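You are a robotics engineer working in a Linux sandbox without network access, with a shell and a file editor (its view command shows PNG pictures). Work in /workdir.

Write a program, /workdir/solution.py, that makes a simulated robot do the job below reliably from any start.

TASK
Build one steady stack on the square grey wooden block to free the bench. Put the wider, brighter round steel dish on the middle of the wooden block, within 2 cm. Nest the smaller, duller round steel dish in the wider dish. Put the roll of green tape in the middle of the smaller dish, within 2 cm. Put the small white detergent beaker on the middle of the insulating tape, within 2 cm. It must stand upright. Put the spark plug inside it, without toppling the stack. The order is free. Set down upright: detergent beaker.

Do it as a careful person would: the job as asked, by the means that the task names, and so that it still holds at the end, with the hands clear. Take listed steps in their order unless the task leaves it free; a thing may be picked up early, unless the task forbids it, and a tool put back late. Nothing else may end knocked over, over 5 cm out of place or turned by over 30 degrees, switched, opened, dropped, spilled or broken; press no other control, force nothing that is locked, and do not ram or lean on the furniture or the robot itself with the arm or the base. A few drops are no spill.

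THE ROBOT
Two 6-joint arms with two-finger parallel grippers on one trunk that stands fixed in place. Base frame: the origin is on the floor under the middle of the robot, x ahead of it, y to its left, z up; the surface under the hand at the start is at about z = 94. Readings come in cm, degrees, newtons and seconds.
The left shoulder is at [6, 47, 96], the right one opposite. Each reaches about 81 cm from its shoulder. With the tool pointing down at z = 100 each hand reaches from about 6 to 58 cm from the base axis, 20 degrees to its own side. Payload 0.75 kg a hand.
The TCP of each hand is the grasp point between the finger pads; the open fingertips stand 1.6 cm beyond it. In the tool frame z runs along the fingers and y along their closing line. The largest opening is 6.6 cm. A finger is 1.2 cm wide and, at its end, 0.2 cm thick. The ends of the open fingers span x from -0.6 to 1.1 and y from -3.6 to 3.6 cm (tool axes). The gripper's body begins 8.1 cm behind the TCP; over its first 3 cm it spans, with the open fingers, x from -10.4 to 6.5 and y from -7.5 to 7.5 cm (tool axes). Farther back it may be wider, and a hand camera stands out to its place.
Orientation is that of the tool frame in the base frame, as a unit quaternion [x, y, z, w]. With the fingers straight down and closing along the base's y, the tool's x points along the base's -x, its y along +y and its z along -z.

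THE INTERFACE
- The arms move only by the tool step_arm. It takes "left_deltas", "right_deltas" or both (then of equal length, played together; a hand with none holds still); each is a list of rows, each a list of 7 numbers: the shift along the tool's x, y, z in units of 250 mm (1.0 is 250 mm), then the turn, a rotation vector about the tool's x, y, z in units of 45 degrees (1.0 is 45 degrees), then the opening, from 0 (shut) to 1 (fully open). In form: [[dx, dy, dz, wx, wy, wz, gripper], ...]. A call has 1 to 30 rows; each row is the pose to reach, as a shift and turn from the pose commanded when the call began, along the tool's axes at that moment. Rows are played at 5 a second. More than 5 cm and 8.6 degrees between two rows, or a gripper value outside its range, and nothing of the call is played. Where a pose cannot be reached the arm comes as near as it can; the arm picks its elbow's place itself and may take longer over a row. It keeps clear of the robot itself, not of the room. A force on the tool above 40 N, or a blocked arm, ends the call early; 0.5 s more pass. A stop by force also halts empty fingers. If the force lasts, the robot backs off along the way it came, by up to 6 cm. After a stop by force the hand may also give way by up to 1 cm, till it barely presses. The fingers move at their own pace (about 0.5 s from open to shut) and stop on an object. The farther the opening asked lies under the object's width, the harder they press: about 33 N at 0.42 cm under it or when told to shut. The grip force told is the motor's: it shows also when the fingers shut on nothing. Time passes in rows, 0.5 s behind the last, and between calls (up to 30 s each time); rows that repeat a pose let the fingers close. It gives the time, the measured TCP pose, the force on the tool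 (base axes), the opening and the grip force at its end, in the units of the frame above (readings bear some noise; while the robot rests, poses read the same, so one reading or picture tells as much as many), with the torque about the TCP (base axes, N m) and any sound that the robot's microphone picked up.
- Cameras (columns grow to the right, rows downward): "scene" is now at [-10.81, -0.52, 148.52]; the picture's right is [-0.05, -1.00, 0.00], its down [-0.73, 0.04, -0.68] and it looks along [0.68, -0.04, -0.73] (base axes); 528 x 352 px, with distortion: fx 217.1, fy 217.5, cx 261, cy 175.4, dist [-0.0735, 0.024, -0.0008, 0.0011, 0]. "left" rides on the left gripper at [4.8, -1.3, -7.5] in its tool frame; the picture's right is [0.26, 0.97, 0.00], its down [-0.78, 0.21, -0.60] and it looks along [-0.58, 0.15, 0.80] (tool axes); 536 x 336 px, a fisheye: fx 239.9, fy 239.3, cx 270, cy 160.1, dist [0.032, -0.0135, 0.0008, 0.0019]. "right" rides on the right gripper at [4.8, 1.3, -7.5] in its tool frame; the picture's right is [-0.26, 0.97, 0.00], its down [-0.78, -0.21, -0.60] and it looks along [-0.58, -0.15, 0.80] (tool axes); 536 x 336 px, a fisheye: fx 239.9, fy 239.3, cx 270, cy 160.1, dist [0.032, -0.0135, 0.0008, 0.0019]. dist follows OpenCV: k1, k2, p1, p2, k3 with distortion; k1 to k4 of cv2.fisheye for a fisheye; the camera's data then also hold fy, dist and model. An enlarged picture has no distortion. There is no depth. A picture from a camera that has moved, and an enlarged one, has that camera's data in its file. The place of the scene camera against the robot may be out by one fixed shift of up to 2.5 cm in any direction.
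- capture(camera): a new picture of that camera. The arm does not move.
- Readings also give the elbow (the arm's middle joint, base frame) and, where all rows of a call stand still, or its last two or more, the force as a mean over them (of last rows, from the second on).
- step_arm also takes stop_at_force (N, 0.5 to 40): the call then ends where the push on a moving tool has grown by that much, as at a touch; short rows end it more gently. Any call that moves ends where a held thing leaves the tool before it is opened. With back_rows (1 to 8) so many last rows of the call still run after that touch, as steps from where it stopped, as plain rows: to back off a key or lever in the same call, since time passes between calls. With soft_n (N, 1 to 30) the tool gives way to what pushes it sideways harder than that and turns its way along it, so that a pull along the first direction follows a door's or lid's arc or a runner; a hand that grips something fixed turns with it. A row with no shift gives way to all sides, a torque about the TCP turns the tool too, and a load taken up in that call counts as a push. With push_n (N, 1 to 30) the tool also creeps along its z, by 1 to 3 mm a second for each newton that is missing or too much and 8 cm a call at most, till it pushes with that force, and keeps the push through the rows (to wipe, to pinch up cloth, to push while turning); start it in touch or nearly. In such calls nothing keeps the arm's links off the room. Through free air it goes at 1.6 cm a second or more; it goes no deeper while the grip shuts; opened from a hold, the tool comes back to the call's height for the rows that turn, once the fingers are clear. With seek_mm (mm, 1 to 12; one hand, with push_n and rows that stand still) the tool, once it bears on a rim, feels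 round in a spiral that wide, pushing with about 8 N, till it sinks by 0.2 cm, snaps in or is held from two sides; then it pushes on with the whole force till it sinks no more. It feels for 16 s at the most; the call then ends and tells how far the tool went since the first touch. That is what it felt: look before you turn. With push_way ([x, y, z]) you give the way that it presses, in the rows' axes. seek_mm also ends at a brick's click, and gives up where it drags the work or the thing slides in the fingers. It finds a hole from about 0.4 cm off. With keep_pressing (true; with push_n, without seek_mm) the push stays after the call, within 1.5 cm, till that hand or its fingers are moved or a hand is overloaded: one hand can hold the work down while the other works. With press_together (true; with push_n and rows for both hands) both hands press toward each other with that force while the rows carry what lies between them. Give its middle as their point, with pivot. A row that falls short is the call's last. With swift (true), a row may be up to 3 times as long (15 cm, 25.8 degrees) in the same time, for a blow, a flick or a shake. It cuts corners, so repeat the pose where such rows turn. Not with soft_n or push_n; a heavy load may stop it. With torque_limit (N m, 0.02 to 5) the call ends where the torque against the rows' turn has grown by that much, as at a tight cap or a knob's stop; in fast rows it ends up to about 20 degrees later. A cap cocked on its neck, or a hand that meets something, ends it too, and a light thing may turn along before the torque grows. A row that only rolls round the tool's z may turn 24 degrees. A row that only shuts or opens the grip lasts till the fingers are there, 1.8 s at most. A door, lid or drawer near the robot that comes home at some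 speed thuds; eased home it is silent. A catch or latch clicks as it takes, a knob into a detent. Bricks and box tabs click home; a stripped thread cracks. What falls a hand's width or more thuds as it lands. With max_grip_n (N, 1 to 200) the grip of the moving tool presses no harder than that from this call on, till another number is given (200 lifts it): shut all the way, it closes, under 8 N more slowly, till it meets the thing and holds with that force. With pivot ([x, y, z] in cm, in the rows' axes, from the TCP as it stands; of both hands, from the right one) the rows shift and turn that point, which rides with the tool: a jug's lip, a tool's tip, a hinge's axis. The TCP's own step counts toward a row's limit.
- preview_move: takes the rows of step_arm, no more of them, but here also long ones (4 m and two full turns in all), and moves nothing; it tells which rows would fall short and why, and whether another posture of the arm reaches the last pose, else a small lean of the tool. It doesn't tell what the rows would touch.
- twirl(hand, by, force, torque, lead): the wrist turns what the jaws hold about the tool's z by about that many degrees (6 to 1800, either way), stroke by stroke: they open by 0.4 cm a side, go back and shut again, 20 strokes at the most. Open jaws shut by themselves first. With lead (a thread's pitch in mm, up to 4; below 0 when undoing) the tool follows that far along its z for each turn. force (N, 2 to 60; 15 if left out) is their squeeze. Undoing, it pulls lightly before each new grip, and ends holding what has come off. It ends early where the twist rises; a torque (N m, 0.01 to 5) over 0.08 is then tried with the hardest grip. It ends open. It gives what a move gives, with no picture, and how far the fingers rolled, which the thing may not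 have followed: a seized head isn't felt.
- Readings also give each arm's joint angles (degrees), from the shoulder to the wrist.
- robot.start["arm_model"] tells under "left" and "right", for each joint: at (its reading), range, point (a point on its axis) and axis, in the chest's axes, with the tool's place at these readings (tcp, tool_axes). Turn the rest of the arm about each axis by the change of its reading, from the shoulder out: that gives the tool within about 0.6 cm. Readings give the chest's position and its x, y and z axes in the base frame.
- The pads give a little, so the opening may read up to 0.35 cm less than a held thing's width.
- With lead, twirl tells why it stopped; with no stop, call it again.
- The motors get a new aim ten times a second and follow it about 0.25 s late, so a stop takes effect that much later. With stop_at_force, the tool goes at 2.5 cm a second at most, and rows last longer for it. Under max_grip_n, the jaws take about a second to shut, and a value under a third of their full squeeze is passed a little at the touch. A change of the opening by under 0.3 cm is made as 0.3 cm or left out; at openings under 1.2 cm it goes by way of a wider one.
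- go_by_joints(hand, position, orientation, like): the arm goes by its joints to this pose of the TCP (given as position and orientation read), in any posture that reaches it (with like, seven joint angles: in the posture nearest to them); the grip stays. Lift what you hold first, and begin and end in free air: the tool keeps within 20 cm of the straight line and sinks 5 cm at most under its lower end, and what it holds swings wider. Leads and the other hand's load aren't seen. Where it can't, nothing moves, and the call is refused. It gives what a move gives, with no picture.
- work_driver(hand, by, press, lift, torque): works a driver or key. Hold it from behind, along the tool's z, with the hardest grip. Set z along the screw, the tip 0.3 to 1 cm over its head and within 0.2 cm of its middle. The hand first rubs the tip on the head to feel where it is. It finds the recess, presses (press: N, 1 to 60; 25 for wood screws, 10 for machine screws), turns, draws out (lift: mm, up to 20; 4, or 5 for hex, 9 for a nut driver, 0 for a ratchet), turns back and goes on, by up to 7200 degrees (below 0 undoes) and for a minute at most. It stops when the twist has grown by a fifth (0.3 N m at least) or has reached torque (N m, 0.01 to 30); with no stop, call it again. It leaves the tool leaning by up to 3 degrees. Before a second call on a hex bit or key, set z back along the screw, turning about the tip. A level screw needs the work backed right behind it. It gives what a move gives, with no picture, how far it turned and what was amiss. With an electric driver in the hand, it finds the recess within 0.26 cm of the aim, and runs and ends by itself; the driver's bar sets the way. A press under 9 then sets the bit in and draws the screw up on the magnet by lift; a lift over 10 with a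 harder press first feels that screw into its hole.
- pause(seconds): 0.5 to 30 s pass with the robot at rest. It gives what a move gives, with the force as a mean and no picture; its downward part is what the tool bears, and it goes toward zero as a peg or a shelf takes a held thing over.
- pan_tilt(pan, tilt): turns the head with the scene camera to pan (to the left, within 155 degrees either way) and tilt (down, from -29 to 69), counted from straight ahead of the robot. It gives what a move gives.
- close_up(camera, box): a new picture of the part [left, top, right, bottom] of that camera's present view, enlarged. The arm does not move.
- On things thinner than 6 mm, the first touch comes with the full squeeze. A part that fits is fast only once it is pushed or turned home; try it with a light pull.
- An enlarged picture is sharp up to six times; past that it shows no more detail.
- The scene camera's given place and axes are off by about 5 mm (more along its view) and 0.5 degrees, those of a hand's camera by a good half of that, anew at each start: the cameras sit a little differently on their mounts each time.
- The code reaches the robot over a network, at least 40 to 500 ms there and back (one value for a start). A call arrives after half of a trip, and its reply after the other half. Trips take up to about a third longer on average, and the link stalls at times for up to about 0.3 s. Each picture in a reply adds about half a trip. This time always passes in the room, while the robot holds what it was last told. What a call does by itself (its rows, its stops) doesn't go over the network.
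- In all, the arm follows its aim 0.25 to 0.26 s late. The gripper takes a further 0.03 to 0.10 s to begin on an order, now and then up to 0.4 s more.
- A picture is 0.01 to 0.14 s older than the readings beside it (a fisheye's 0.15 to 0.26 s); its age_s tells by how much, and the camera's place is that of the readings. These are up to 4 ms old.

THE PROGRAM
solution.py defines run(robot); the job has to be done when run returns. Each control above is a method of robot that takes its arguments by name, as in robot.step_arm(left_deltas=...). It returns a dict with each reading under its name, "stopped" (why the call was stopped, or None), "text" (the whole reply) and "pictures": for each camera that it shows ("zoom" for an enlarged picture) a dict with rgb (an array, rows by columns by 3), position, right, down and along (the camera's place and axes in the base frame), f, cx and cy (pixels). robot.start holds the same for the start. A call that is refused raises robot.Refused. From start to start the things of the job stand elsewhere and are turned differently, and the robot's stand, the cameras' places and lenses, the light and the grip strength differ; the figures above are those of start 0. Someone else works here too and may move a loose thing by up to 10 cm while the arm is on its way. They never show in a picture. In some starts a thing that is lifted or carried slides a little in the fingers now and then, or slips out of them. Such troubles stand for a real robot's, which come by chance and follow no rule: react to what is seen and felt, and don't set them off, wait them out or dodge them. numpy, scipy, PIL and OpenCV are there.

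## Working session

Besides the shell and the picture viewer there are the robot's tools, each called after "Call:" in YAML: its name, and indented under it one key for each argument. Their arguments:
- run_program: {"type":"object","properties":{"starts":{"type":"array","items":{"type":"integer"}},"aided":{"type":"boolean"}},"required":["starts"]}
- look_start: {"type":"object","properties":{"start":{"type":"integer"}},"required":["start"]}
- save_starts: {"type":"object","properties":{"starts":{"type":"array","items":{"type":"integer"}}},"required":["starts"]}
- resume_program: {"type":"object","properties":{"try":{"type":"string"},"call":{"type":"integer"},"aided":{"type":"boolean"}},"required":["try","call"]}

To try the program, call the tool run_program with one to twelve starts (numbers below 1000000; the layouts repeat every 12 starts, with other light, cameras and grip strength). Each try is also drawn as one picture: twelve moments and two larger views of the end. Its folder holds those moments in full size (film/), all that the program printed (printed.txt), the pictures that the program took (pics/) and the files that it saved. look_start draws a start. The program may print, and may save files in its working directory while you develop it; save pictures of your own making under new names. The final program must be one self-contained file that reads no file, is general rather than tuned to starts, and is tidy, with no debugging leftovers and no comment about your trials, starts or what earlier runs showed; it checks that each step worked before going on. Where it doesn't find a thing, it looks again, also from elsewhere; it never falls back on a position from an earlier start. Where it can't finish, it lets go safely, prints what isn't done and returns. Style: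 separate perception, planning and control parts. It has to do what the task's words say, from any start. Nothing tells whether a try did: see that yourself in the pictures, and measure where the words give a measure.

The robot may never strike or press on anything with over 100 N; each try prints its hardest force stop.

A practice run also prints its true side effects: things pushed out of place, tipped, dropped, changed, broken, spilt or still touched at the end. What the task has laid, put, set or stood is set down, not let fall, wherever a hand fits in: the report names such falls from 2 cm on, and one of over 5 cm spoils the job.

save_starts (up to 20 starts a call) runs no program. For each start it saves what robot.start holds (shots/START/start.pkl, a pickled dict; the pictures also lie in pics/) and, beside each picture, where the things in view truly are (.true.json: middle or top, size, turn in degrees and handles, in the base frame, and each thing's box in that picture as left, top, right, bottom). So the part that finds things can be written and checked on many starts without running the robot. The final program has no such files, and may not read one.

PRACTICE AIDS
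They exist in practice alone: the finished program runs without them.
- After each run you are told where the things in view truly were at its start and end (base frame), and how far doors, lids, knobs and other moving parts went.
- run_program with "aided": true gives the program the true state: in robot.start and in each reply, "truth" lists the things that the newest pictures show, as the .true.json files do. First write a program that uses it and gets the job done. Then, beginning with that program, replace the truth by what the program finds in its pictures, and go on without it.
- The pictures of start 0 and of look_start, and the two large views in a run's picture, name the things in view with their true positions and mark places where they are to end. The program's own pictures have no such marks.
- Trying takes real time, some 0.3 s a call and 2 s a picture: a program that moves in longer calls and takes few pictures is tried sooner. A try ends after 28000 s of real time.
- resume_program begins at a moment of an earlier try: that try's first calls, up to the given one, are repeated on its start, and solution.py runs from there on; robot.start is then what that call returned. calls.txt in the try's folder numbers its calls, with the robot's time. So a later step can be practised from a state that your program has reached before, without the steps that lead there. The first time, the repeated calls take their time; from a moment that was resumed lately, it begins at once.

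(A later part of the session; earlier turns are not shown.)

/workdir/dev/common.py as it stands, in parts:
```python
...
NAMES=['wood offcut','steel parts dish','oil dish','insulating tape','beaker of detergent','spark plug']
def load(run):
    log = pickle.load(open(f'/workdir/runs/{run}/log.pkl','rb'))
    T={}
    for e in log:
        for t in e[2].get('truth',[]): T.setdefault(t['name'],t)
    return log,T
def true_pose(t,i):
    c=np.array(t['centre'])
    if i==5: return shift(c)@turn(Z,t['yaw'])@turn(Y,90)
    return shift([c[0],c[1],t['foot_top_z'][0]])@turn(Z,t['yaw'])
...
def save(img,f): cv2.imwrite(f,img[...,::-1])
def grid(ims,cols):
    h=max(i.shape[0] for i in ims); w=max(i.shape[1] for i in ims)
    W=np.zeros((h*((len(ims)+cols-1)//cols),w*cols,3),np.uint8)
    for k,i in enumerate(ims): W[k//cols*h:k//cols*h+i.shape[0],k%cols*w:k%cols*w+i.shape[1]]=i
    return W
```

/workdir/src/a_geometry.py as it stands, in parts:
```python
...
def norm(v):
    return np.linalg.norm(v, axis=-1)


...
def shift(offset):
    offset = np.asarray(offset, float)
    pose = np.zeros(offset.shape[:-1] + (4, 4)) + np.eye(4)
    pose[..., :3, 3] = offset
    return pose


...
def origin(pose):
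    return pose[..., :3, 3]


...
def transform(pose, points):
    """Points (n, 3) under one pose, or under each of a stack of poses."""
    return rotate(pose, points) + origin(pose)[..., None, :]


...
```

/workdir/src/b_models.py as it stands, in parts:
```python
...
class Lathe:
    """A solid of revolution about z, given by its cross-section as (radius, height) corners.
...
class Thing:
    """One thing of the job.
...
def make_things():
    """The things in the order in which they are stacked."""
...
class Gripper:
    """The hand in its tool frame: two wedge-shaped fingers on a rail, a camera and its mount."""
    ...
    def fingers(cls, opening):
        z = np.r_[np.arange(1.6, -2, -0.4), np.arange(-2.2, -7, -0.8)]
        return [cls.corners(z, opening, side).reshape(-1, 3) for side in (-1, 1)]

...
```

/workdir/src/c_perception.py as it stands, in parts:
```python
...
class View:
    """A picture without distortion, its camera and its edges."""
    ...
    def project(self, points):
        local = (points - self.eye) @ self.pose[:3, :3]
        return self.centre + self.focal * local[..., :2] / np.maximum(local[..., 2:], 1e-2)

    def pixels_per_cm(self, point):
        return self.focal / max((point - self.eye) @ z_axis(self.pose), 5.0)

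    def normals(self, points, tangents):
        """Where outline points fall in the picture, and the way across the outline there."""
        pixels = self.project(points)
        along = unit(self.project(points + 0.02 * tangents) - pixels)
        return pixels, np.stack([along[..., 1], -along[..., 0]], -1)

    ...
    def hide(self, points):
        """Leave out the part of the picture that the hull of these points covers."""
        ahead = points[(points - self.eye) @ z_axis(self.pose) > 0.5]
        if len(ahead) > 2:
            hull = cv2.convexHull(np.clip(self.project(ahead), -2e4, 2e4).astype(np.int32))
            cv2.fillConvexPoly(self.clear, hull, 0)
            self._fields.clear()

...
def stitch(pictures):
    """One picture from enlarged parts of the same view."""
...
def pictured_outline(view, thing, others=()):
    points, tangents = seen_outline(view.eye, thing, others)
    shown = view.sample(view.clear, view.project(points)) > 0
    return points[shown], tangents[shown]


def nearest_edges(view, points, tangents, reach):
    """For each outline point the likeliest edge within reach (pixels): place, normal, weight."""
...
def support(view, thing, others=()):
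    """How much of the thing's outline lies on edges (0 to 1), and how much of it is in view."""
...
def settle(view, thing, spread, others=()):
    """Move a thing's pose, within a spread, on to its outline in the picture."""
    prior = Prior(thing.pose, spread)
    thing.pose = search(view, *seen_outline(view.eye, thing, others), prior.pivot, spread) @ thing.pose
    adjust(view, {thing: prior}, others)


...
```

View /tmp/s.png

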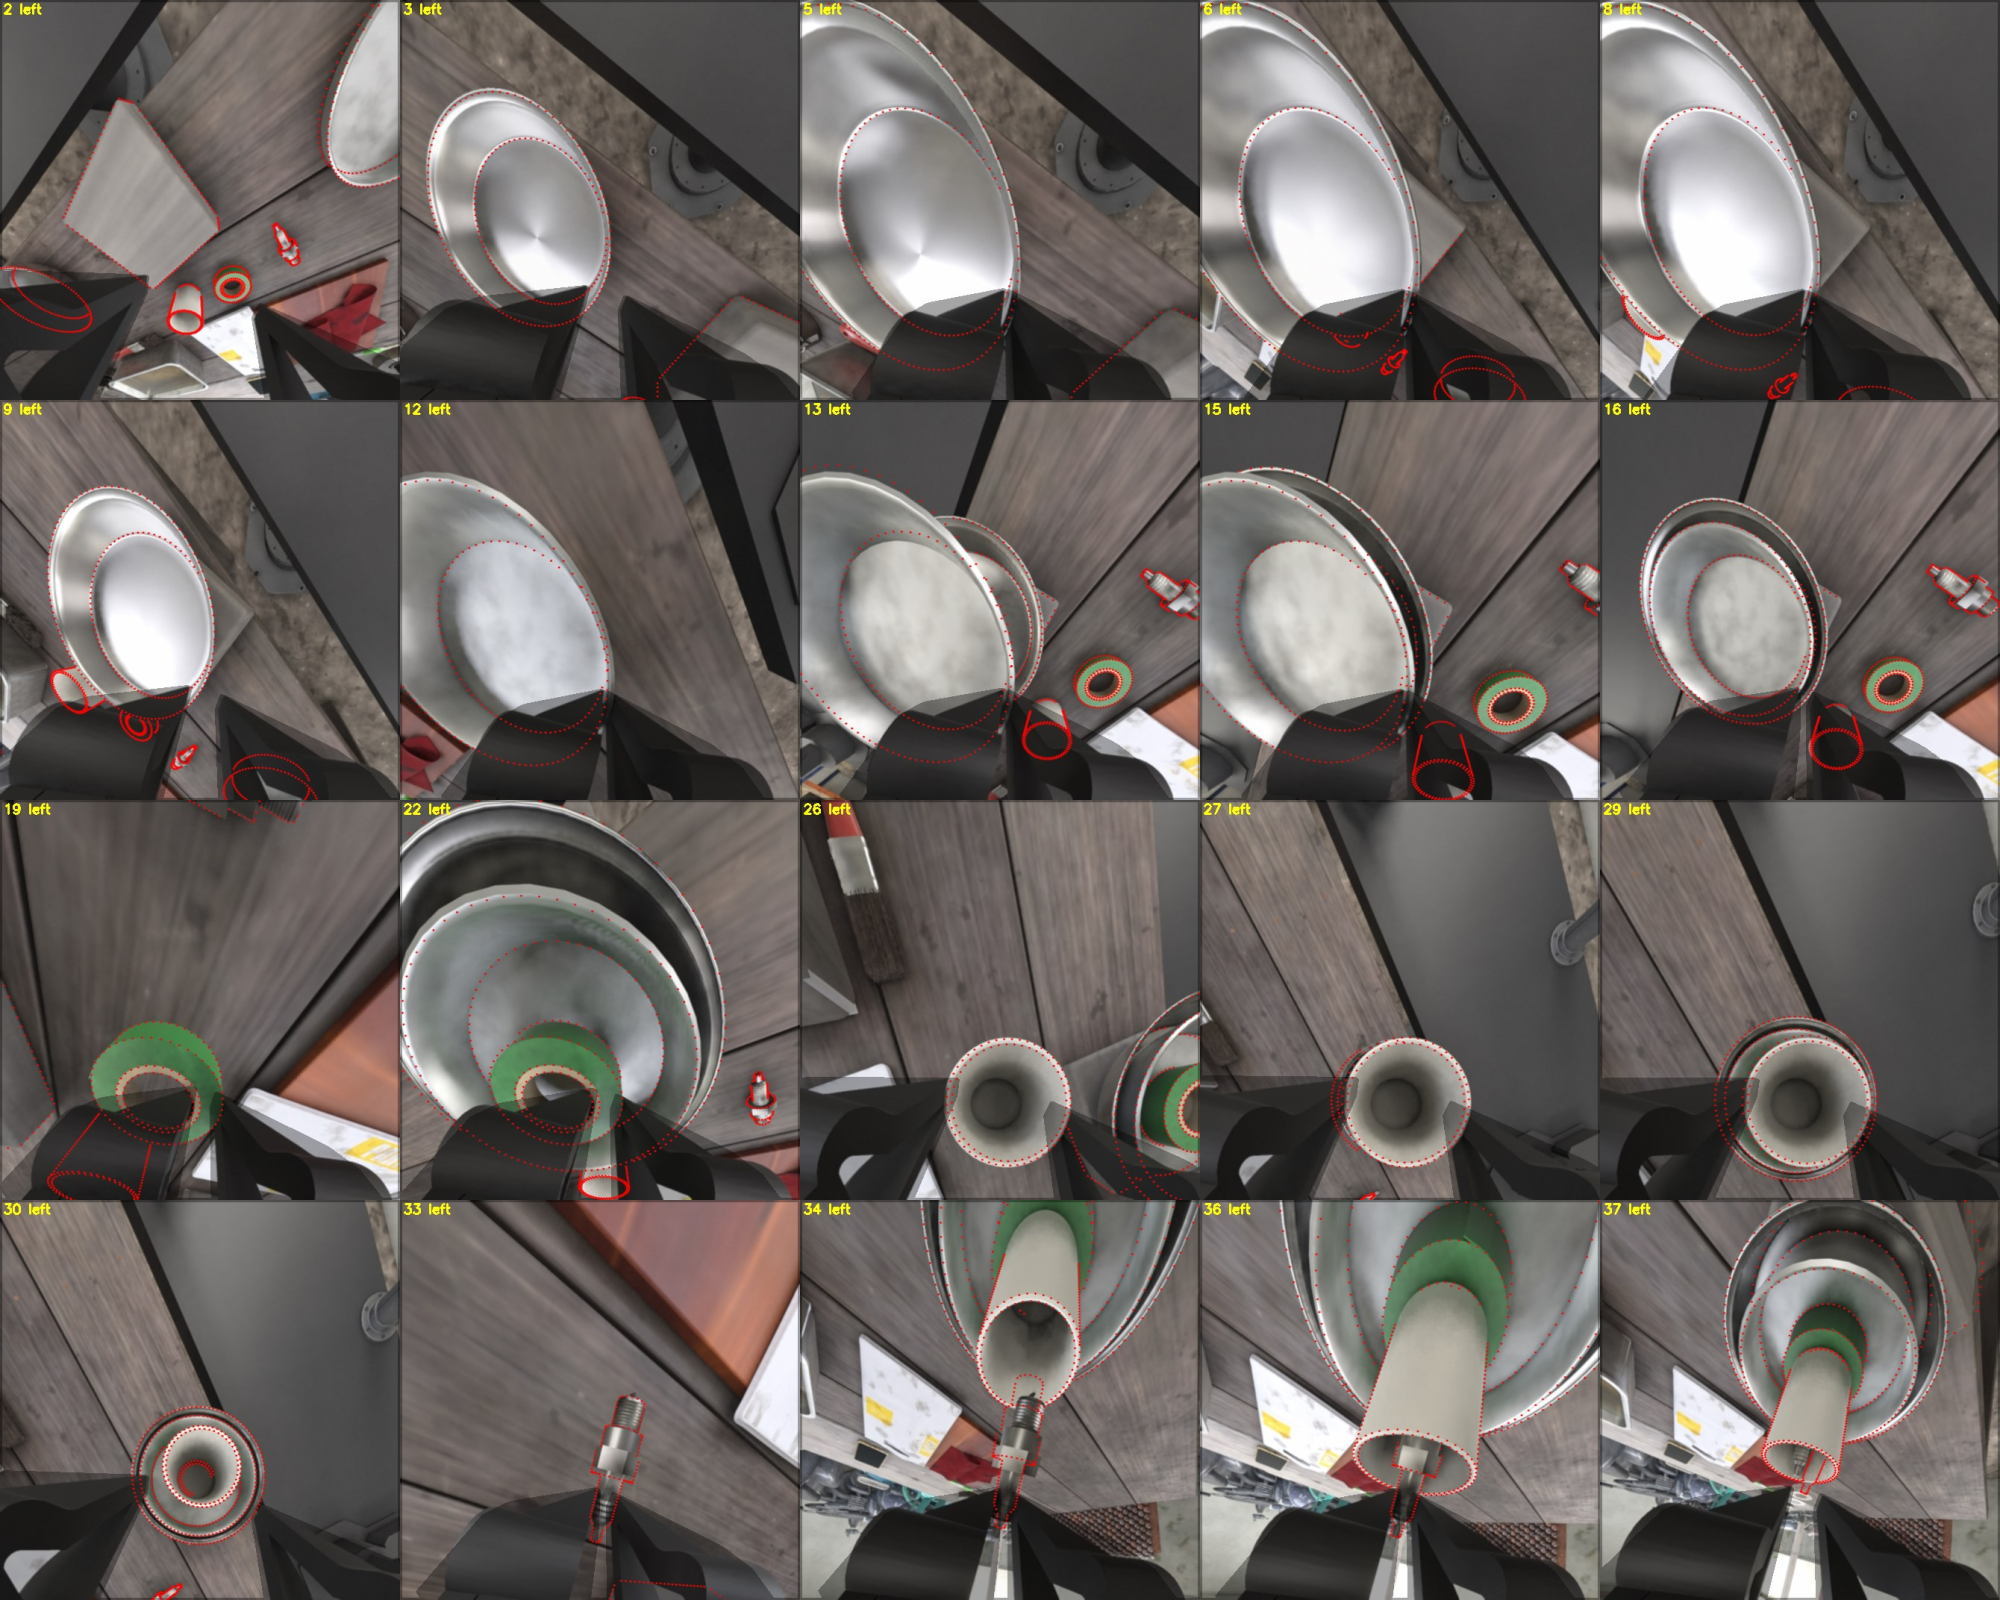

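```bash
cd /workdir/dev; cat >> common.py <<'E'
def loadv(run,n):
    d=pickle.load(open(f'/workdir/runs/{run}/v{n:03d}.pkl','rb'))
    P=d['pose']; rgb=cv2.imdecode(d['png'],1)
    v=View(dict(rgb=rgb,right=P[:3,0],down=P[:3,1],along=P[:3,2],position=P[:3,3],f=d['f'],cx=d['c'][0],cy=d['c'][1]))
    v.colour=rgb.astype(np.float32); v.tone=np.sqrt(v.colour); v.lightness=np.log(v.colour.min(2)+8)
    for finger in Gripper.fingers(d['width']): v.hide(transform(d['tool'], np.vstack([finger + 0.12 * way for way in (Z, Y, -Y, -X)])))
    return v,d
E
cat > e1.py <<'E'
from common import *
ims=[]
for run,n in [('007_start9',k) for k in (10,13,16,17,31,32,33,34)]+[('007_start5',k) for k in (32,33)]:
    v,d=loadv(run,n); t=make_things()[5]
    if d['held']==5: t.pose=d['after_poses'][5]
    else: v.pose=d['after']; v.clear[:]=1; t.pose=d['after_poses'][5]
    k=max(2,int(50/v.pixels_per_cm(t.place))); im=cv2.resize((255*(v.colour/255)**.8).astype(np.uint8),None,fx=k,fy=k,interpolation=cv2.INTER_CUBIC)
    P,T=pictured_outline(v,t); px,nr=v.normals(P,T); slack=max(1,.06*v.pixels_per_cm(t.place)); f,_,q=nearest_edges(v,P,T,round(slack)+1); hit=q*np.clip(2-norm(f-px)/slack,0,1)
    for (u,w),h in zip((px+.5)*k-.5,hit): cv2.circle(im,(int(u),int(w)),2,(int(255*(1-h)),int(255*h),0),-1)
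    c=(v.project(t.place)*k).astype(int); ims.append(np.pad(im,((200,200),(200,200),(0,0)))[c[1]:c[1]+400,c[0]:c[0]+400])
save(grid(ims,5),'/tmp/a.png')
d=pickle.load(open('/workdir/runs/007_start9/v037.pkl','rb'))
for n in NAMES: print(d['truth'][n])
E
python3 e1.py
```

```text
{'name': 'wood offcut', 'centre': [31.2, 14.2, 96.5], 'size': [13.0, 13.0, 5.0], 'yaw': 100.0, 'tilt': 0, 'foot_top_z': [94.0, 99.0]}
{'name': 'steel parts dish', 'centre': [31.4, 14.4, 101.1], 'size': [15.0, 14.6, 4.2], 'yaw': 132.0, 'tilt': 0, 'foot_top_z': [99.0, 103.2]}
{'name': 'oil dish', 'centre': [31.5, 14.4, 102.1], 'size': [12.8, 12.5, 3.5], 'yaw': -133.0, 'tilt': 0, 'foot_top_z': [100.4, 103.9]}
{'name': 'insulating tape', 'centre': [31.6, 14.2, 101.7], 'size': [6.2, 6.2, 1.9], 'yaw': -51.0, 'tilt': 0, 'foot_top_z': [100.8, 102.7]}
{'name': 'beaker of detergent', 'centre': [31.7, 14.3, 106.5], 'size': [5.8, 5.7, 7.5], 'yaw': -39.0, 'tilt': 0, 'foot_top_z': [102.7, 110.2]}
{'name': 'spark plug', 'centre': [32.5, 14.7, 106.8], 'size': [7.3, 2.1, 2.4], 'yaw': 38.0, 'tilt': 73, 'foot_top_z': [102.8, 110.7]}
```

View /tmp/a.png

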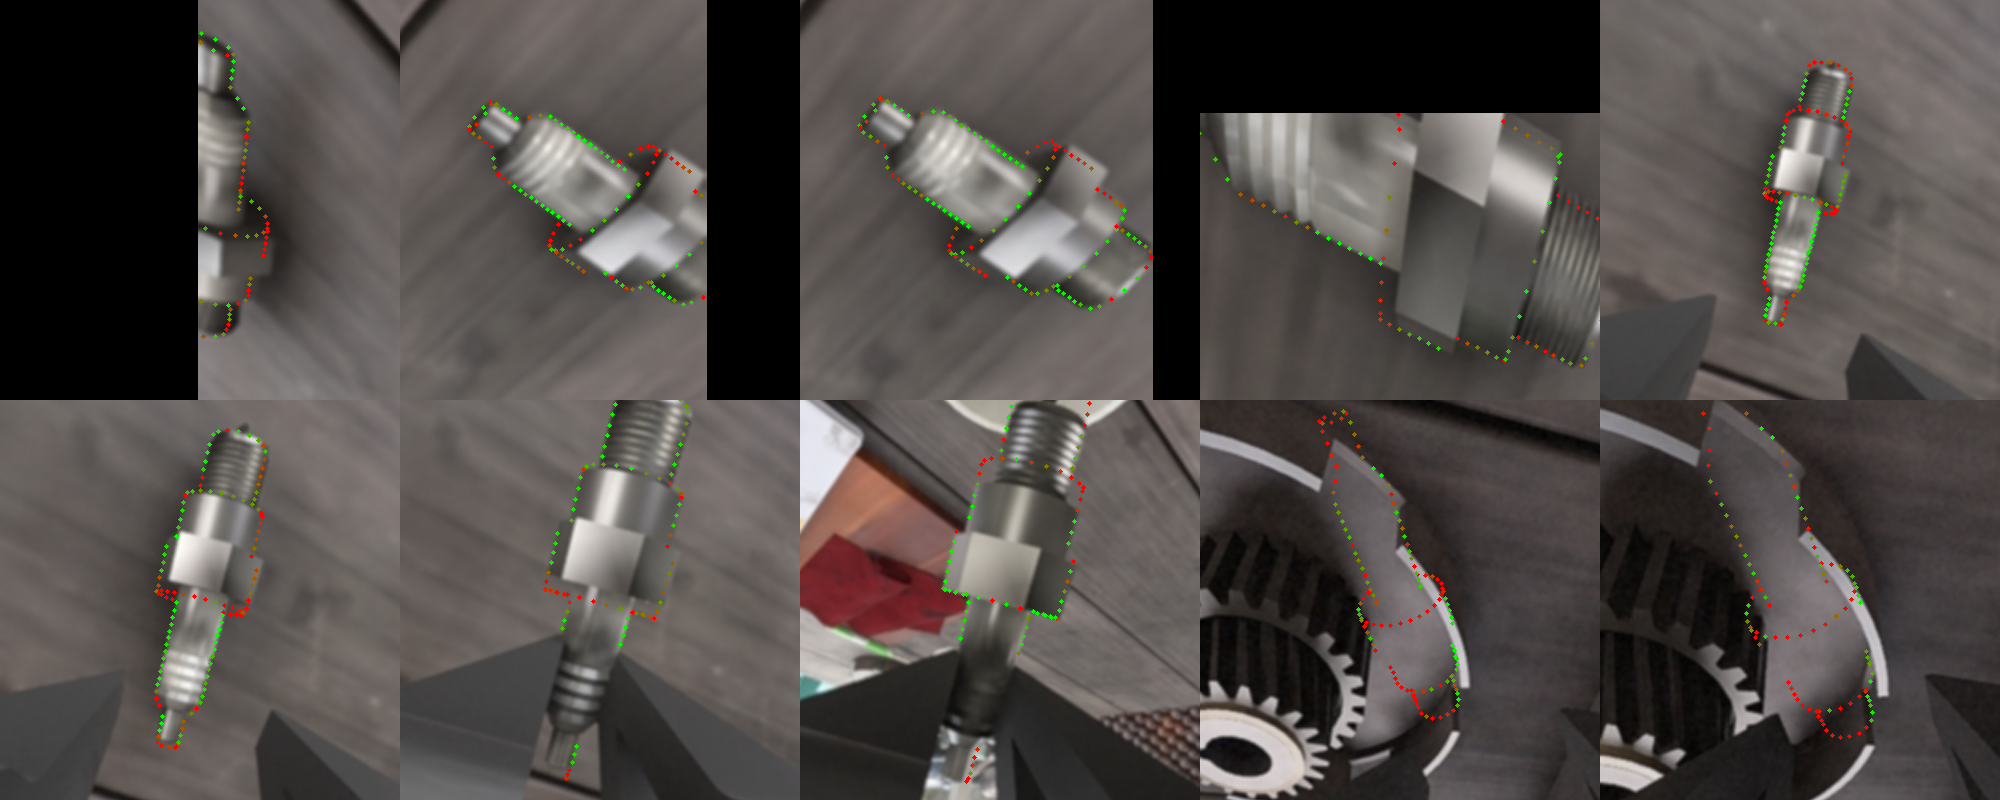

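```bash
cd /workdir/dev; cat > e2.py <<'E'
from common import *
data=[]
for n in (2,13,14,16,20,21,22,23,31,32,33,35):
    v,d=loadv('007_start9',n)
    if d['held']!=5: v.pose=d['after']
    data.append([v,d['after_poses'][5]])
for s in (0,1,2,3,4,5,6,7,8,10,11,19):
    log,T=load(f'006_start{s}')
    z=[e[2]['pictures']['zoom'] for e in log if e[0]=='close_up']
    v=View(stitch(z[:6])); things=make_things(); off=[]
    for i in (1,3,4):
        t=things[i]; t.pose=true_pose(T[NAMES[i]],i); p=t.pose; settle(v,t,[1.5,1.5,.3,.1,.1,.1]); off.append(origin(t.pose)-origin(p))
    t=things[5]; t.pose=shift(np.median(off,0))@true_pose(T[NAMES[5]],5); v=View(z[11]); settle(v,t,[.3,.3,.1,.1,.1,1]); data.append([v,t.pose])
m=dict(z0=-3.4,z1=-2.1,z2=-1.1,z3=0.0,z4=2.45,z5=2.8,z6=3.6,rt=.64,rb=.92,rh=1.1,ri=.59,rs=.36,rk=.26,rh2=1.05)
def shape(m):
    g=type('o',(),m); S=Lathe.__new__(Lathe)
    return Lathe(section=[(0,g.z0),(g.rt,g.z0),(g.rt,g.z1),(g.rb,g.z1),(g.rb,g.z2),(g.rh,g.z2),(g.rh,g.z3),(g.ri,g.z3),(g.ri,g.z4),(g.rs,g.z5),(g.rk,g.z5),(g.rk,g.z6),(0,g.z6)],
      rings=[(g.rt,g.z0),(g.rb,g.z1),(g.rh2,g.z3),(g.rk,g.z6)],
      flanks=[((g.rt,g.z0+.1),(g.rt,g.z1-.05)),((g.rb,g.z1+.05),(g.rb,g.z2-.05)),((g.rh,g.z2+.05),(g.rh,g.z3-.05)),((g.ri,g.z3+.1),(g.ri,g.z4)),((g.ri,g.z4),(g.rs,g.z5)),((g.rk,g.z5+.05),(g.rk,g.z6-.05))],spacing=.25)
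def score(S): return np.array([support(v,Thing('p',S,pose=p))[0] for v,p in data])
for it in range(4):
    S=shape(m)
    for d in data:
        t=Thing('p',S,pose=d[1]); settle(d[0],t,[.1,.1,.05,.5,.5,1]); d[1]=t.pose
    print(score(S).mean(),score(S),{k:round(x,2) for k,x in m.items()},flush=True)
    if it==3: break
    for k in m:
        st=.06 if k[0]=='z' else .03
        c=[m[k]+j*st for j in (-2,-1,0,1,2)]; sc=[score(shape({**m,k:x})).mean() for x in c]; m[k]=c[int(np.argmax(sc))]
E
time python3 e2.py
```

```text
0.6055922309675313 [0.63 0.59 0.63 0.58 0.62 0.59 0.59 0.6  0.53 0.53 0.58 0.63 0.63 0.59 0.59 0.63 0.61 0.62 0.66 0.6  0.56 0.66 0.65 0.63] {'z0': -3.4, 'z1': -2.1, 'z2': -1.1, 'z3': 0.0, 'z4': 2.45, 'z5': 2.8, 'z6': 3.6, 'rt': 0.64, 'rb': 0.92, 'rh': 1.1, 'ri': 0.59, 'rs': 0.36, 'rk': 0.26, 'rh2': 1.05}
0.6316474185569064 [0.63 0.68 0.63 0.64 0.66 0.63 0.63 0.64 0.55 0.58 0.61 0.49 0.69 0.62 0.61 0.63 0.62 0.65 0.72 0.64 0.58 0.67 0.69 0.65] {'z0': -3.4, 'z1': -2.1, 'z2': -1.16, 'z3': -0.12, 'z4': 2.39, 'z5': 2.8, 'z6': 3.66, 'rt': 0.64, 'rb': 0.92, 'rh': 1.16, 'ri': 0.59, 'rs': 0.36, 'rk': 0.23, 'rh2': 1.05}
0.660036266944036 [0.65 0.71 0.66 0.65 0.65 0.64 0.63 0.64 0.63 0.64 0.7  0.59 0.7  0.65 0.61 0.64 0.68 0.65 0.72 0.66 0.66 0.7  0.69 0.67] {'z0': -3.34, 'z1': -2.04, 'z2': -1.28, 'z3': -0.18, 'z4': 2.39, 'z5': 2.8, 'z6': 3.6, 'rt': 0.64, 'rb': 0.92, 'rh': 1.16, 'ri': 0.59, 'rs': 0.36, 'rk': 0.23, 'rh2': 0.99}
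0.6668945909180625 [0.64 0.73 0.65 0.68 0.64 0.66 0.66 0.64 0.63 0.65 0.7  0.73 0.69 0.65 0.63 0.64 0.67 0.64 0.71 0.66 0.65 0.69 0.7  0.66] {'z0': -3.34, 'z1': -2.04, 'z2': -1.28, 'z3': -0.18, 'z4': 2.39, 'z5': 2.8, 'z6': 3.6, 'rt': 0.64, 'rb': 0.92, 'rh': 1.16, 'ri': 0.59, 'rs': 0.36, 'rk': 0.2, 'rh2': 1.05}
real	0m34.603s
user	0m35.065s
sys	0m0.927s
```

```bash
cd /workdir && cat build.sh && wc -l src/*.py dev/*.py && cat src/a_geometry.py src/b_models.py
```

```text
#!/bin/bash
# build.sh [debug]
cd /workdir; cat src/*.py > solution.py
[ "$1" = debug ] && cat dev/debug.py >> solution.py
python3 -m py_compile solution.py && wc -l solution.py
   105 src/a_geometry.py
   238 src/b_models.py
   359 src/c_perception.py
   251 src/d_planning.py
   166 src/e_control.py
   160 src/f_task.py
    74 dev/base.py
    36 dev/common.py
    15 dev/d1.py
    14 dev/d2.py
    16 dev/d3.py
     7 dev/d4.py
    97 dev/debug.py
    13 dev/e1.py
    29 dev/e2.py
    68 dev/f1.py
    12 dev/k1.py
    37 dev/kin.py
    14 dev/m1.py
    17 dev/m2.py
    16 dev/m3.py
    13 dev/mont.py
    26 dev/p1.py
    12 dev/sheet.py
    27 dev/t1.py
    54 dev/t2.py
    42 dev/t3.py
    23 dev/t4.py
    19 dev/t5.py
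    26 dev/t6.py
    39 dev/t7.py
    23 dev/t8.py
    81 dev/vis.py
  2129 total
"""Stack two dishes, a roll of tape, a beaker and a spark plug on a wooden block.

Lengths are in cm, angles in degrees, poses are 4x4 matrices in the base frame.

Models       shapes of the things and of the gripper
Perception   finds and tracks the things by fitting their outlines to pictures
Planning     chooses a hand, a grasp and clear, reachable ways
Control      moves the arms and works the cameras
Task         pick, place, check and recover
"""
from dataclasses import dataclass, field, replace
from functools import cached_property
from itertools import product

import cv2
import numpy as np
from scipy.ndimage import maximum_filter
from scipy.spatial.transform import Rotation

# ============================================================================
# Geometry
# ============================================================================

X, Y, Z = np.eye(3)


def norm(v):
    return np.linalg.norm(v, axis=-1)


def unit(v):
    return v / (norm(v)[..., None] + 1e-12)


def angle_between(a, b):
    return np.degrees(np.arccos(np.clip((unit(a) * unit(b)).sum(-1), -1, 1)))


def bearing(v):
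    return np.degrees(np.arctan2(v[..., 1], v[..., 0]))


def shift(offset):
    offset = np.asarray(offset, float)
    pose = np.zeros(offset.shape[:-1] + (4, 4)) + np.eye(4)
    pose[..., :3, 3] = offset
    return pose


def spin(vector, pivot=(0.0, 0.0, 0.0)):
    """The turn by a rotation vector about a point."""
    vector = np.asarray(vector, float)
    pose = shift(np.zeros_like(vector))
    matrices = Rotation.from_rotvec(vector.reshape(-1, 3), degrees=True).as_matrix()
    pose[..., :3, :3] = matrices.reshape(vector.shape + (3,))
    return shift(pivot) @ pose @ shift(np.negative(pivot))


def turn(axis, degrees, pivot=(0.0, 0.0, 0.0)):
    return spin(np.asarray(degrees, float)[..., None] * axis, pivot)


def twist(six, pivot):
    """The motion given by a shift and a rotation vector about a point."""
    return shift(six[..., :3]) @ spin(six[..., 3:], pivot)


def rotation_vector(pose):
    return Rotation.from_matrix(pose[..., :3, :3]).as_rotvec(degrees=True)


def inverse(pose):
    return np.linalg.inv(pose)


def origin(pose):
    return pose[..., :3, 3]


def z_axis(pose):
    return pose[..., :3, 2]


def rotate(pose, vectors):
    return vectors @ np.swapaxes(pose[..., :3, :3], -1, -2)


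def transform(pose, points):
    """Points (n, 3) under one pose, or under each of a stack of poses."""
    return rotate(pose, points) + origin(pose)[..., None, :]


def straight_line(start, end, count):
    share = np.linspace(0, 1, count)[:, None]
    motion = np.r_[origin(end) - origin(start), rotation_vector(end @ inverse(start))]
    return twist(share * motion, origin(start)) @ start


def box_points(low, high, step):
    """Points on the faces of a box."""
    axes = [np.linspace(a, b, int(np.ceil((b - a) / step)) + 1) for a, b in zip(low, high)]
    points = np.array(list(product(*axes)))
    return points[(np.isclose(points, low) | np.isclose(points, high)).any(1)]


# ============================================================================
# Models
# ============================================================================

BENCH_Z = 94.0


class Block:
    """A square block with softened edges; the origin is in the middle of its foot."""

    def __init__(self, side, height):
        self.half = np.array([side, side, height]) / 2
        self.radius = side / np.sqrt(2)
        self.height = self.seat = height
        self.skin = box_points(-self.half, self.half, 2.0) + Z * height / 2

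    def distance(self, points):
        excess = np.abs(points - Z * self.half[2]) - self.half
        return norm(np.maximum(excess, 0)) + np.minimum(excess.max(-1), 0)

    def outline(self, eye):
        """Points and tangents of the silhouette seen from the eye."""
        half = self.half[0] - 0.06
        along = np.linspace(-half + 0.6, half - 0.6, 22)[:, None]
        heights = np.linspace(0.5, self.height - 0.5, 7)[:, None]
        sides = [X, Y, -X, -Y]
        facing = [eye @ side > half for side in sides]
        points, tangents = [], []
        for k, side in enumerate(sides):
            across = sides[k - 1]
            level = 0.04 if facing[k] else self.height - 0.06
            points.append(half * side + along * across + level * Z)
            tangents.append(np.tile(across, (len(along), 1)))
            if facing[k] != facing[k - 1]:
                points.append(half * (side + across) + heights * Z)
                tangents.append(np.tile(Z, (len(heights), 1)))
        return np.vstack(points), np.vstack(tangents)


class Lathe:
    """A solid of revolution about z, given by its cross-section as (radius, height) corners.

    rings are its sharp circular edges, flanks the straight stretches of its silhouette,
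    and seat is the height at which it carries another thing.
    """

    CELL, MARGIN = 0.025, 1.0

    def __init__(self, section, rings, flanks, seat=0.0, spacing=0.45):
        section = np.array(section, float)
        self.rings, self.flanks, self.seat, self.spacing = rings, flanks, seat, spacing
        self.radius, self.height = section.max(0)
        self.corner = np.array([0.0, section[:, 1].min() - self.MARGIN])
        size = ((section.max(0) + self.MARGIN - self.corner) / self.CELL).astype(int)
        solid = np.zeros(size[::-1], np.uint8)
        cv2.fillPoly(solid, [np.round((section - self.corner) / self.CELL).astype(np.int32)], 1)
        self.table = self.CELL * (cv2.distanceTransform(1 - solid, cv2.DIST_L2, 5)
                                  - cv2.distanceTransform(solid, cv2.DIST_L2, 5))
        self.skin = np.vstack([self._circle(r, h, 16)[0] for r, h in section if r > 0])

    @staticmethod
    def _circle(radius, height, count):
        angles = np.arange(count) * 2 * np.pi / count
        outward = np.stack([np.cos(angles), np.sin(angles), 0 * angles], 1)
        return radius * outward + height * Z, np.cross(Z, outward)

    def distance(self, points):
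        cell = (np.stack([np.hypot(points[..., 0], points[..., 1]), points[..., 2]], -1)
                - self.corner) / self.CELL
        inside = np.clip(cell, 0, np.array(self.table.shape[::-1]) - 1)
        index = (inside + 0.5).astype(int)
        return self.table[index[..., 1], index[..., 0]] + norm(cell - inside) * self.CELL

    def outline(self, eye):
        """Points and tangents of the edges and of the silhouette seen from the eye."""
        parts = [self._circle(r, h, max(8, round(2 * np.pi * r / self.spacing)))
                 for r, h in self.rings]
        for (r0, h0), (r1, h1) in self.flanks:
            radius_at_eye = r0 + (r1 - r0) * (eye[2] - h0) / (h1 - h0)
            if abs(radius_at_eye) >= norm(eye[:2]):
                continue
            count = max(2, round(1.5 * abs(h1 - h0) / self.spacing))
            share = (np.arange(count)[:, None] + 0.5) / count
            for sign in (-1, 1):
                angle = np.arctan2(eye[1], eye[0]) + sign * np.arccos(radius_at_eye / norm(eye[:2]))
                outward = np.array([np.cos(angle), np.sin(angle), 0.0])
                start, end = r0 * outward + h0 * Z, r1 * outward + h1 * Z
                parts.append((start + share * (end - start), np.tile(unit(end - start), (count, 1))))
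        return np.vstack([p for p, _ in parts]), np.vstack([t for _, t in parts])


BLOCK_SHAPE = Block(13.0, 5.0)
WIDE_DISH_SHAPE = Lathe(
    section=[(0, 0), (4.5, 0), (4.5, 0.9), (6.55, 0.9), (7.3, 3.9), (7.4, 4.2), (7.1, 4.2),
             (6.36, 1.2), (0, 1.2)],
    rings=[(7.36, 4.22), (6.36, 1.2)], flanks=[], seat=1.2)
SMALL_DISH_SHAPE = Lathe(
    section=[(0, 0), (5.75, 0), (6.33, 3.5), (6.1, 3.5), (5.62, 0.38), (0, 0.38)],
    rings=[(6.3, 3.5), (5.64, 0.38), (5.78, 0.1)], flanks=[], seat=0.38)
TAPE_SHAPE = Lathe(
    section=[(1.7, 0), (3.1, 0), (3.1, 1.9), (1.7, 1.9)],
    rings=[(3.1, 1.9), (2.01, 1.9), (1.7, 1.9), (3.1, 0.0)], flanks=[], seat=1.9, spacing=0.35)
BEAKER_SHAPE = Lathe(
    section=[(0, 0), (2.25, 0), (2.5, 0.4), (2.87, 7.5), (2.65, 7.5), (2.28, 0.4), (0, 0.4)],
    rings=[(2.87, 7.5), (2.65, 7.5), (2.38, 0.15)], flanks=[((2.5, 0.5), (2.87, 7.4))],
    seat=0.4, spacing=0.35)
PLUG_SHAPE = Lathe(
    section=[(0, -3.6), (0.64, -3.4), (0.64, -2.1), (0.92, -2.1), (0.92, -1.1), (1.12, -1.1),
             (1.12, 0.05), (0.6, 0.05), (0.6, 2.5), (0.28, 2.8), (0.28, 3.65), (0, 3.65)],
    rings=[(0.62, -3.38), (0.92, -2.1), (1.1, 0.05), (0.27, 3.65)],
    flanks=[((0.64, -3.3), (0.64, -2.15)), ((0.92, -2.05), (0.92, -1.15)),
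            ((1.1, -1.05), (1.1, 0.0)), ((0.59, 0.1), (0.59, 2.45)),
            ((0.59, 2.45), (0.36, 2.78)), ((0.28, 2.85), (0.28, 3.6))],
    spacing=0.25)


@dataclass
class Paleness:
    """Tells a grey or white thing by an even patch on it that is lighter than its surround.

    evenness is how much the patch may vary; with alone, the surround has to be bare bench.
    """
    patch: np.ndarray
    surround: np.ndarray
    contrast: float
    evenness: float
    alone: bool = False

    def __call__(self, view, poses):
        patch, surround = (view.project(transform(poses, p)) for p in (self.patch, self.surround))
        inner, outer = view.sample(view.lightness, patch), view.sample(view.lightness, surround)
        backdrop = np.median(outer, axis=-1)
        score = (np.clip((inner.mean(-1) - backdrop) / self.contrast, 0, 1)
                 * np.exp(-(inner.std(-1) / self.evenness) ** 2))
        if self.alone:
            score *= (1 - view.sample(view.clutter, surround).mean(-1)) ** 3
        return score


BLOCK_PALENESS = Paleness(
    patch=np.array(list(product((-5, -1.7, 1.7, 5), (-5, -1.7, 1.7, 5), [5.0]))),
    surround=np.array([(x, y, 5) for x, y in product((-8, -3, 3, 8), repeat=2) if 8 in (abs(x), abs(y))]),
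    contrast=0.25, evenness=0.12)
PLUG_PALENESS = Paleness(
    patch=np.array([(-0.15, 0, 1.5), (-0.15, 0, 1.85), (-0.15, 0, 2.2)]),
    surround=np.array([(0, side * y, z) for side in (-1, 1) for y, z in (
        (2.2, -3.0), (2.4, -1.0), (2.0, 0.8), (1.7, 2.0), (1.4, 3.4), (0.7, 4.8), (0.7, -4.9))]),
    contrast=0.45, evenness=0.6, alone=True)


STANDING = (0.3, 0.3, 0.01, 0.01, 0.01, 3.0)
ASKEW = (0.4, 0.4, 0.4, 5.0, 5.0, 5.0)


@dataclass(eq=False)
class Thing:
    """One thing of the job.

    rests lists the ways it can lie on a level surface, each as (pose, period of its turn).
    proof is the share of its outline that has to lie on edges for it to count as seen.
    paleness helps to find a thing on the bench whose outline alone is not distinct.
    doubt is how far its pose may be off, as a shift and a turn.
    """
    name: str
    shape: object
    rests: list = ()
    proof: float = 0.5
    paleness: Paleness = None
    pose: np.ndarray = None
    doubt: tuple = STANDING

    @property
    def place(self):
        return origin(self.pose)

    def distance(self, points):
        return self.shape.distance((points - self.place) @ self.pose[:3, :3])

    def skin(self):
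        return transform(self.pose, self.shape.skin)


def make_things():
    """The things in the order in which they are stacked."""
    upright = (np.eye(4), 0)
    return [
        Thing("wooden block", BLOCK_SHAPE, [(np.eye(4), 90)], 0.42, BLOCK_PALENESS),
        Thing("wide dish", WIDE_DISH_SHAPE, [upright], 0.58),
        Thing("small dish", SMALL_DISH_SHAPE, [upright], 0.55),
        Thing("tape", TAPE_SHAPE, [upright], 0.62),
        Thing("beaker", BEAKER_SHAPE, [upright], 0.62),
        Thing("spark plug", PLUG_SHAPE, [(shift(1.15 * Z) @ turn(Y, 90), 360)], 0.36, PLUG_PALENESS),
    ]


class Gripper:
    """The hand in its tool frame: two wedge-shaped fingers on a rail, a camera and its mount."""

    OPEN = 6.6
    TIP = np.array([0.5, 0.0, 1.6])
    # Cross-sections of a shut finger: z, least and greatest x, inner and outer y.
    SECTIONS = np.array([(-7.0, -2.0, 2.4, 0.6, 2.6), (-4.2, -2.3, 2.7, 0.45, 2.55),
                         (-1.4, -1.02, 1.62, 0.25, 1.43), (1.6, 0.05, 1.02, -0.04, 0.1)])
    BODY = [box_points((-3, -7.7, -11), (3, 7.7, -7), 2.2),
            box_points((3, -2.7, -9), (6.5, 2.7, -6.3), 1.8),
            box_points((-10.4, -4, -15), (-3, 4, -8.5), 3.0),
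            box_points((-3.5, -3.5, -20), (3.5, 3.5, -11), 3.5)]

    @classmethod
    def corners(cls, z, opening, side):
        """The four corners of a finger's cross-section at each z."""
        low, high, inner, outer = (np.interp(z, cls.SECTIONS[:, 0], c) for c in cls.SECTIONS.T[1:])
        return np.stack([np.stack([x, side * (y + opening / 2), z], -1)
                         for x, y in ((low, inner), (high, inner), (high, outer), (low, outer))])

    @classmethod
    def fingers(cls, opening):
        z = np.r_[np.arange(1.6, -2, -0.4), np.arange(-2.2, -7, -0.8)]
        return [cls.corners(z, opening, side).reshape(-1, 3) for side in (-1, 1)]

    @classmethod
    def outline(cls, eye):
        """The silhouette of the open fingers' ends, as the hand's own camera sees it."""
        lines = []
        for side in (-1, 1):
            tip, root = cls.corners(np.array([1.6, -1.4]), cls.OPEN, side).swapaxes(0, 1)
            rays = (tip + root) / 2 - eye
            spread = rays @ np.cross(rays.mean(0), root.mean(0) - tip.mean(0)) / norm(rays)
            lines += [np.linspace(tip[k], root[k], 24)[1:] for k in (spread.argmin(), spread.argmax())]
            lines.append(np.linspace(tip[0], tip[1], 8)[1:-1])
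        return np.vstack(lines), np.vstack([unit(np.gradient(line, axis=0)) for line in lines])

    @staticmethod
    def distance(points):
        """The outline is all in sight of the hand's camera, so nothing of it counts as hidden."""
        return np.ones(points.shape[:-1])
```

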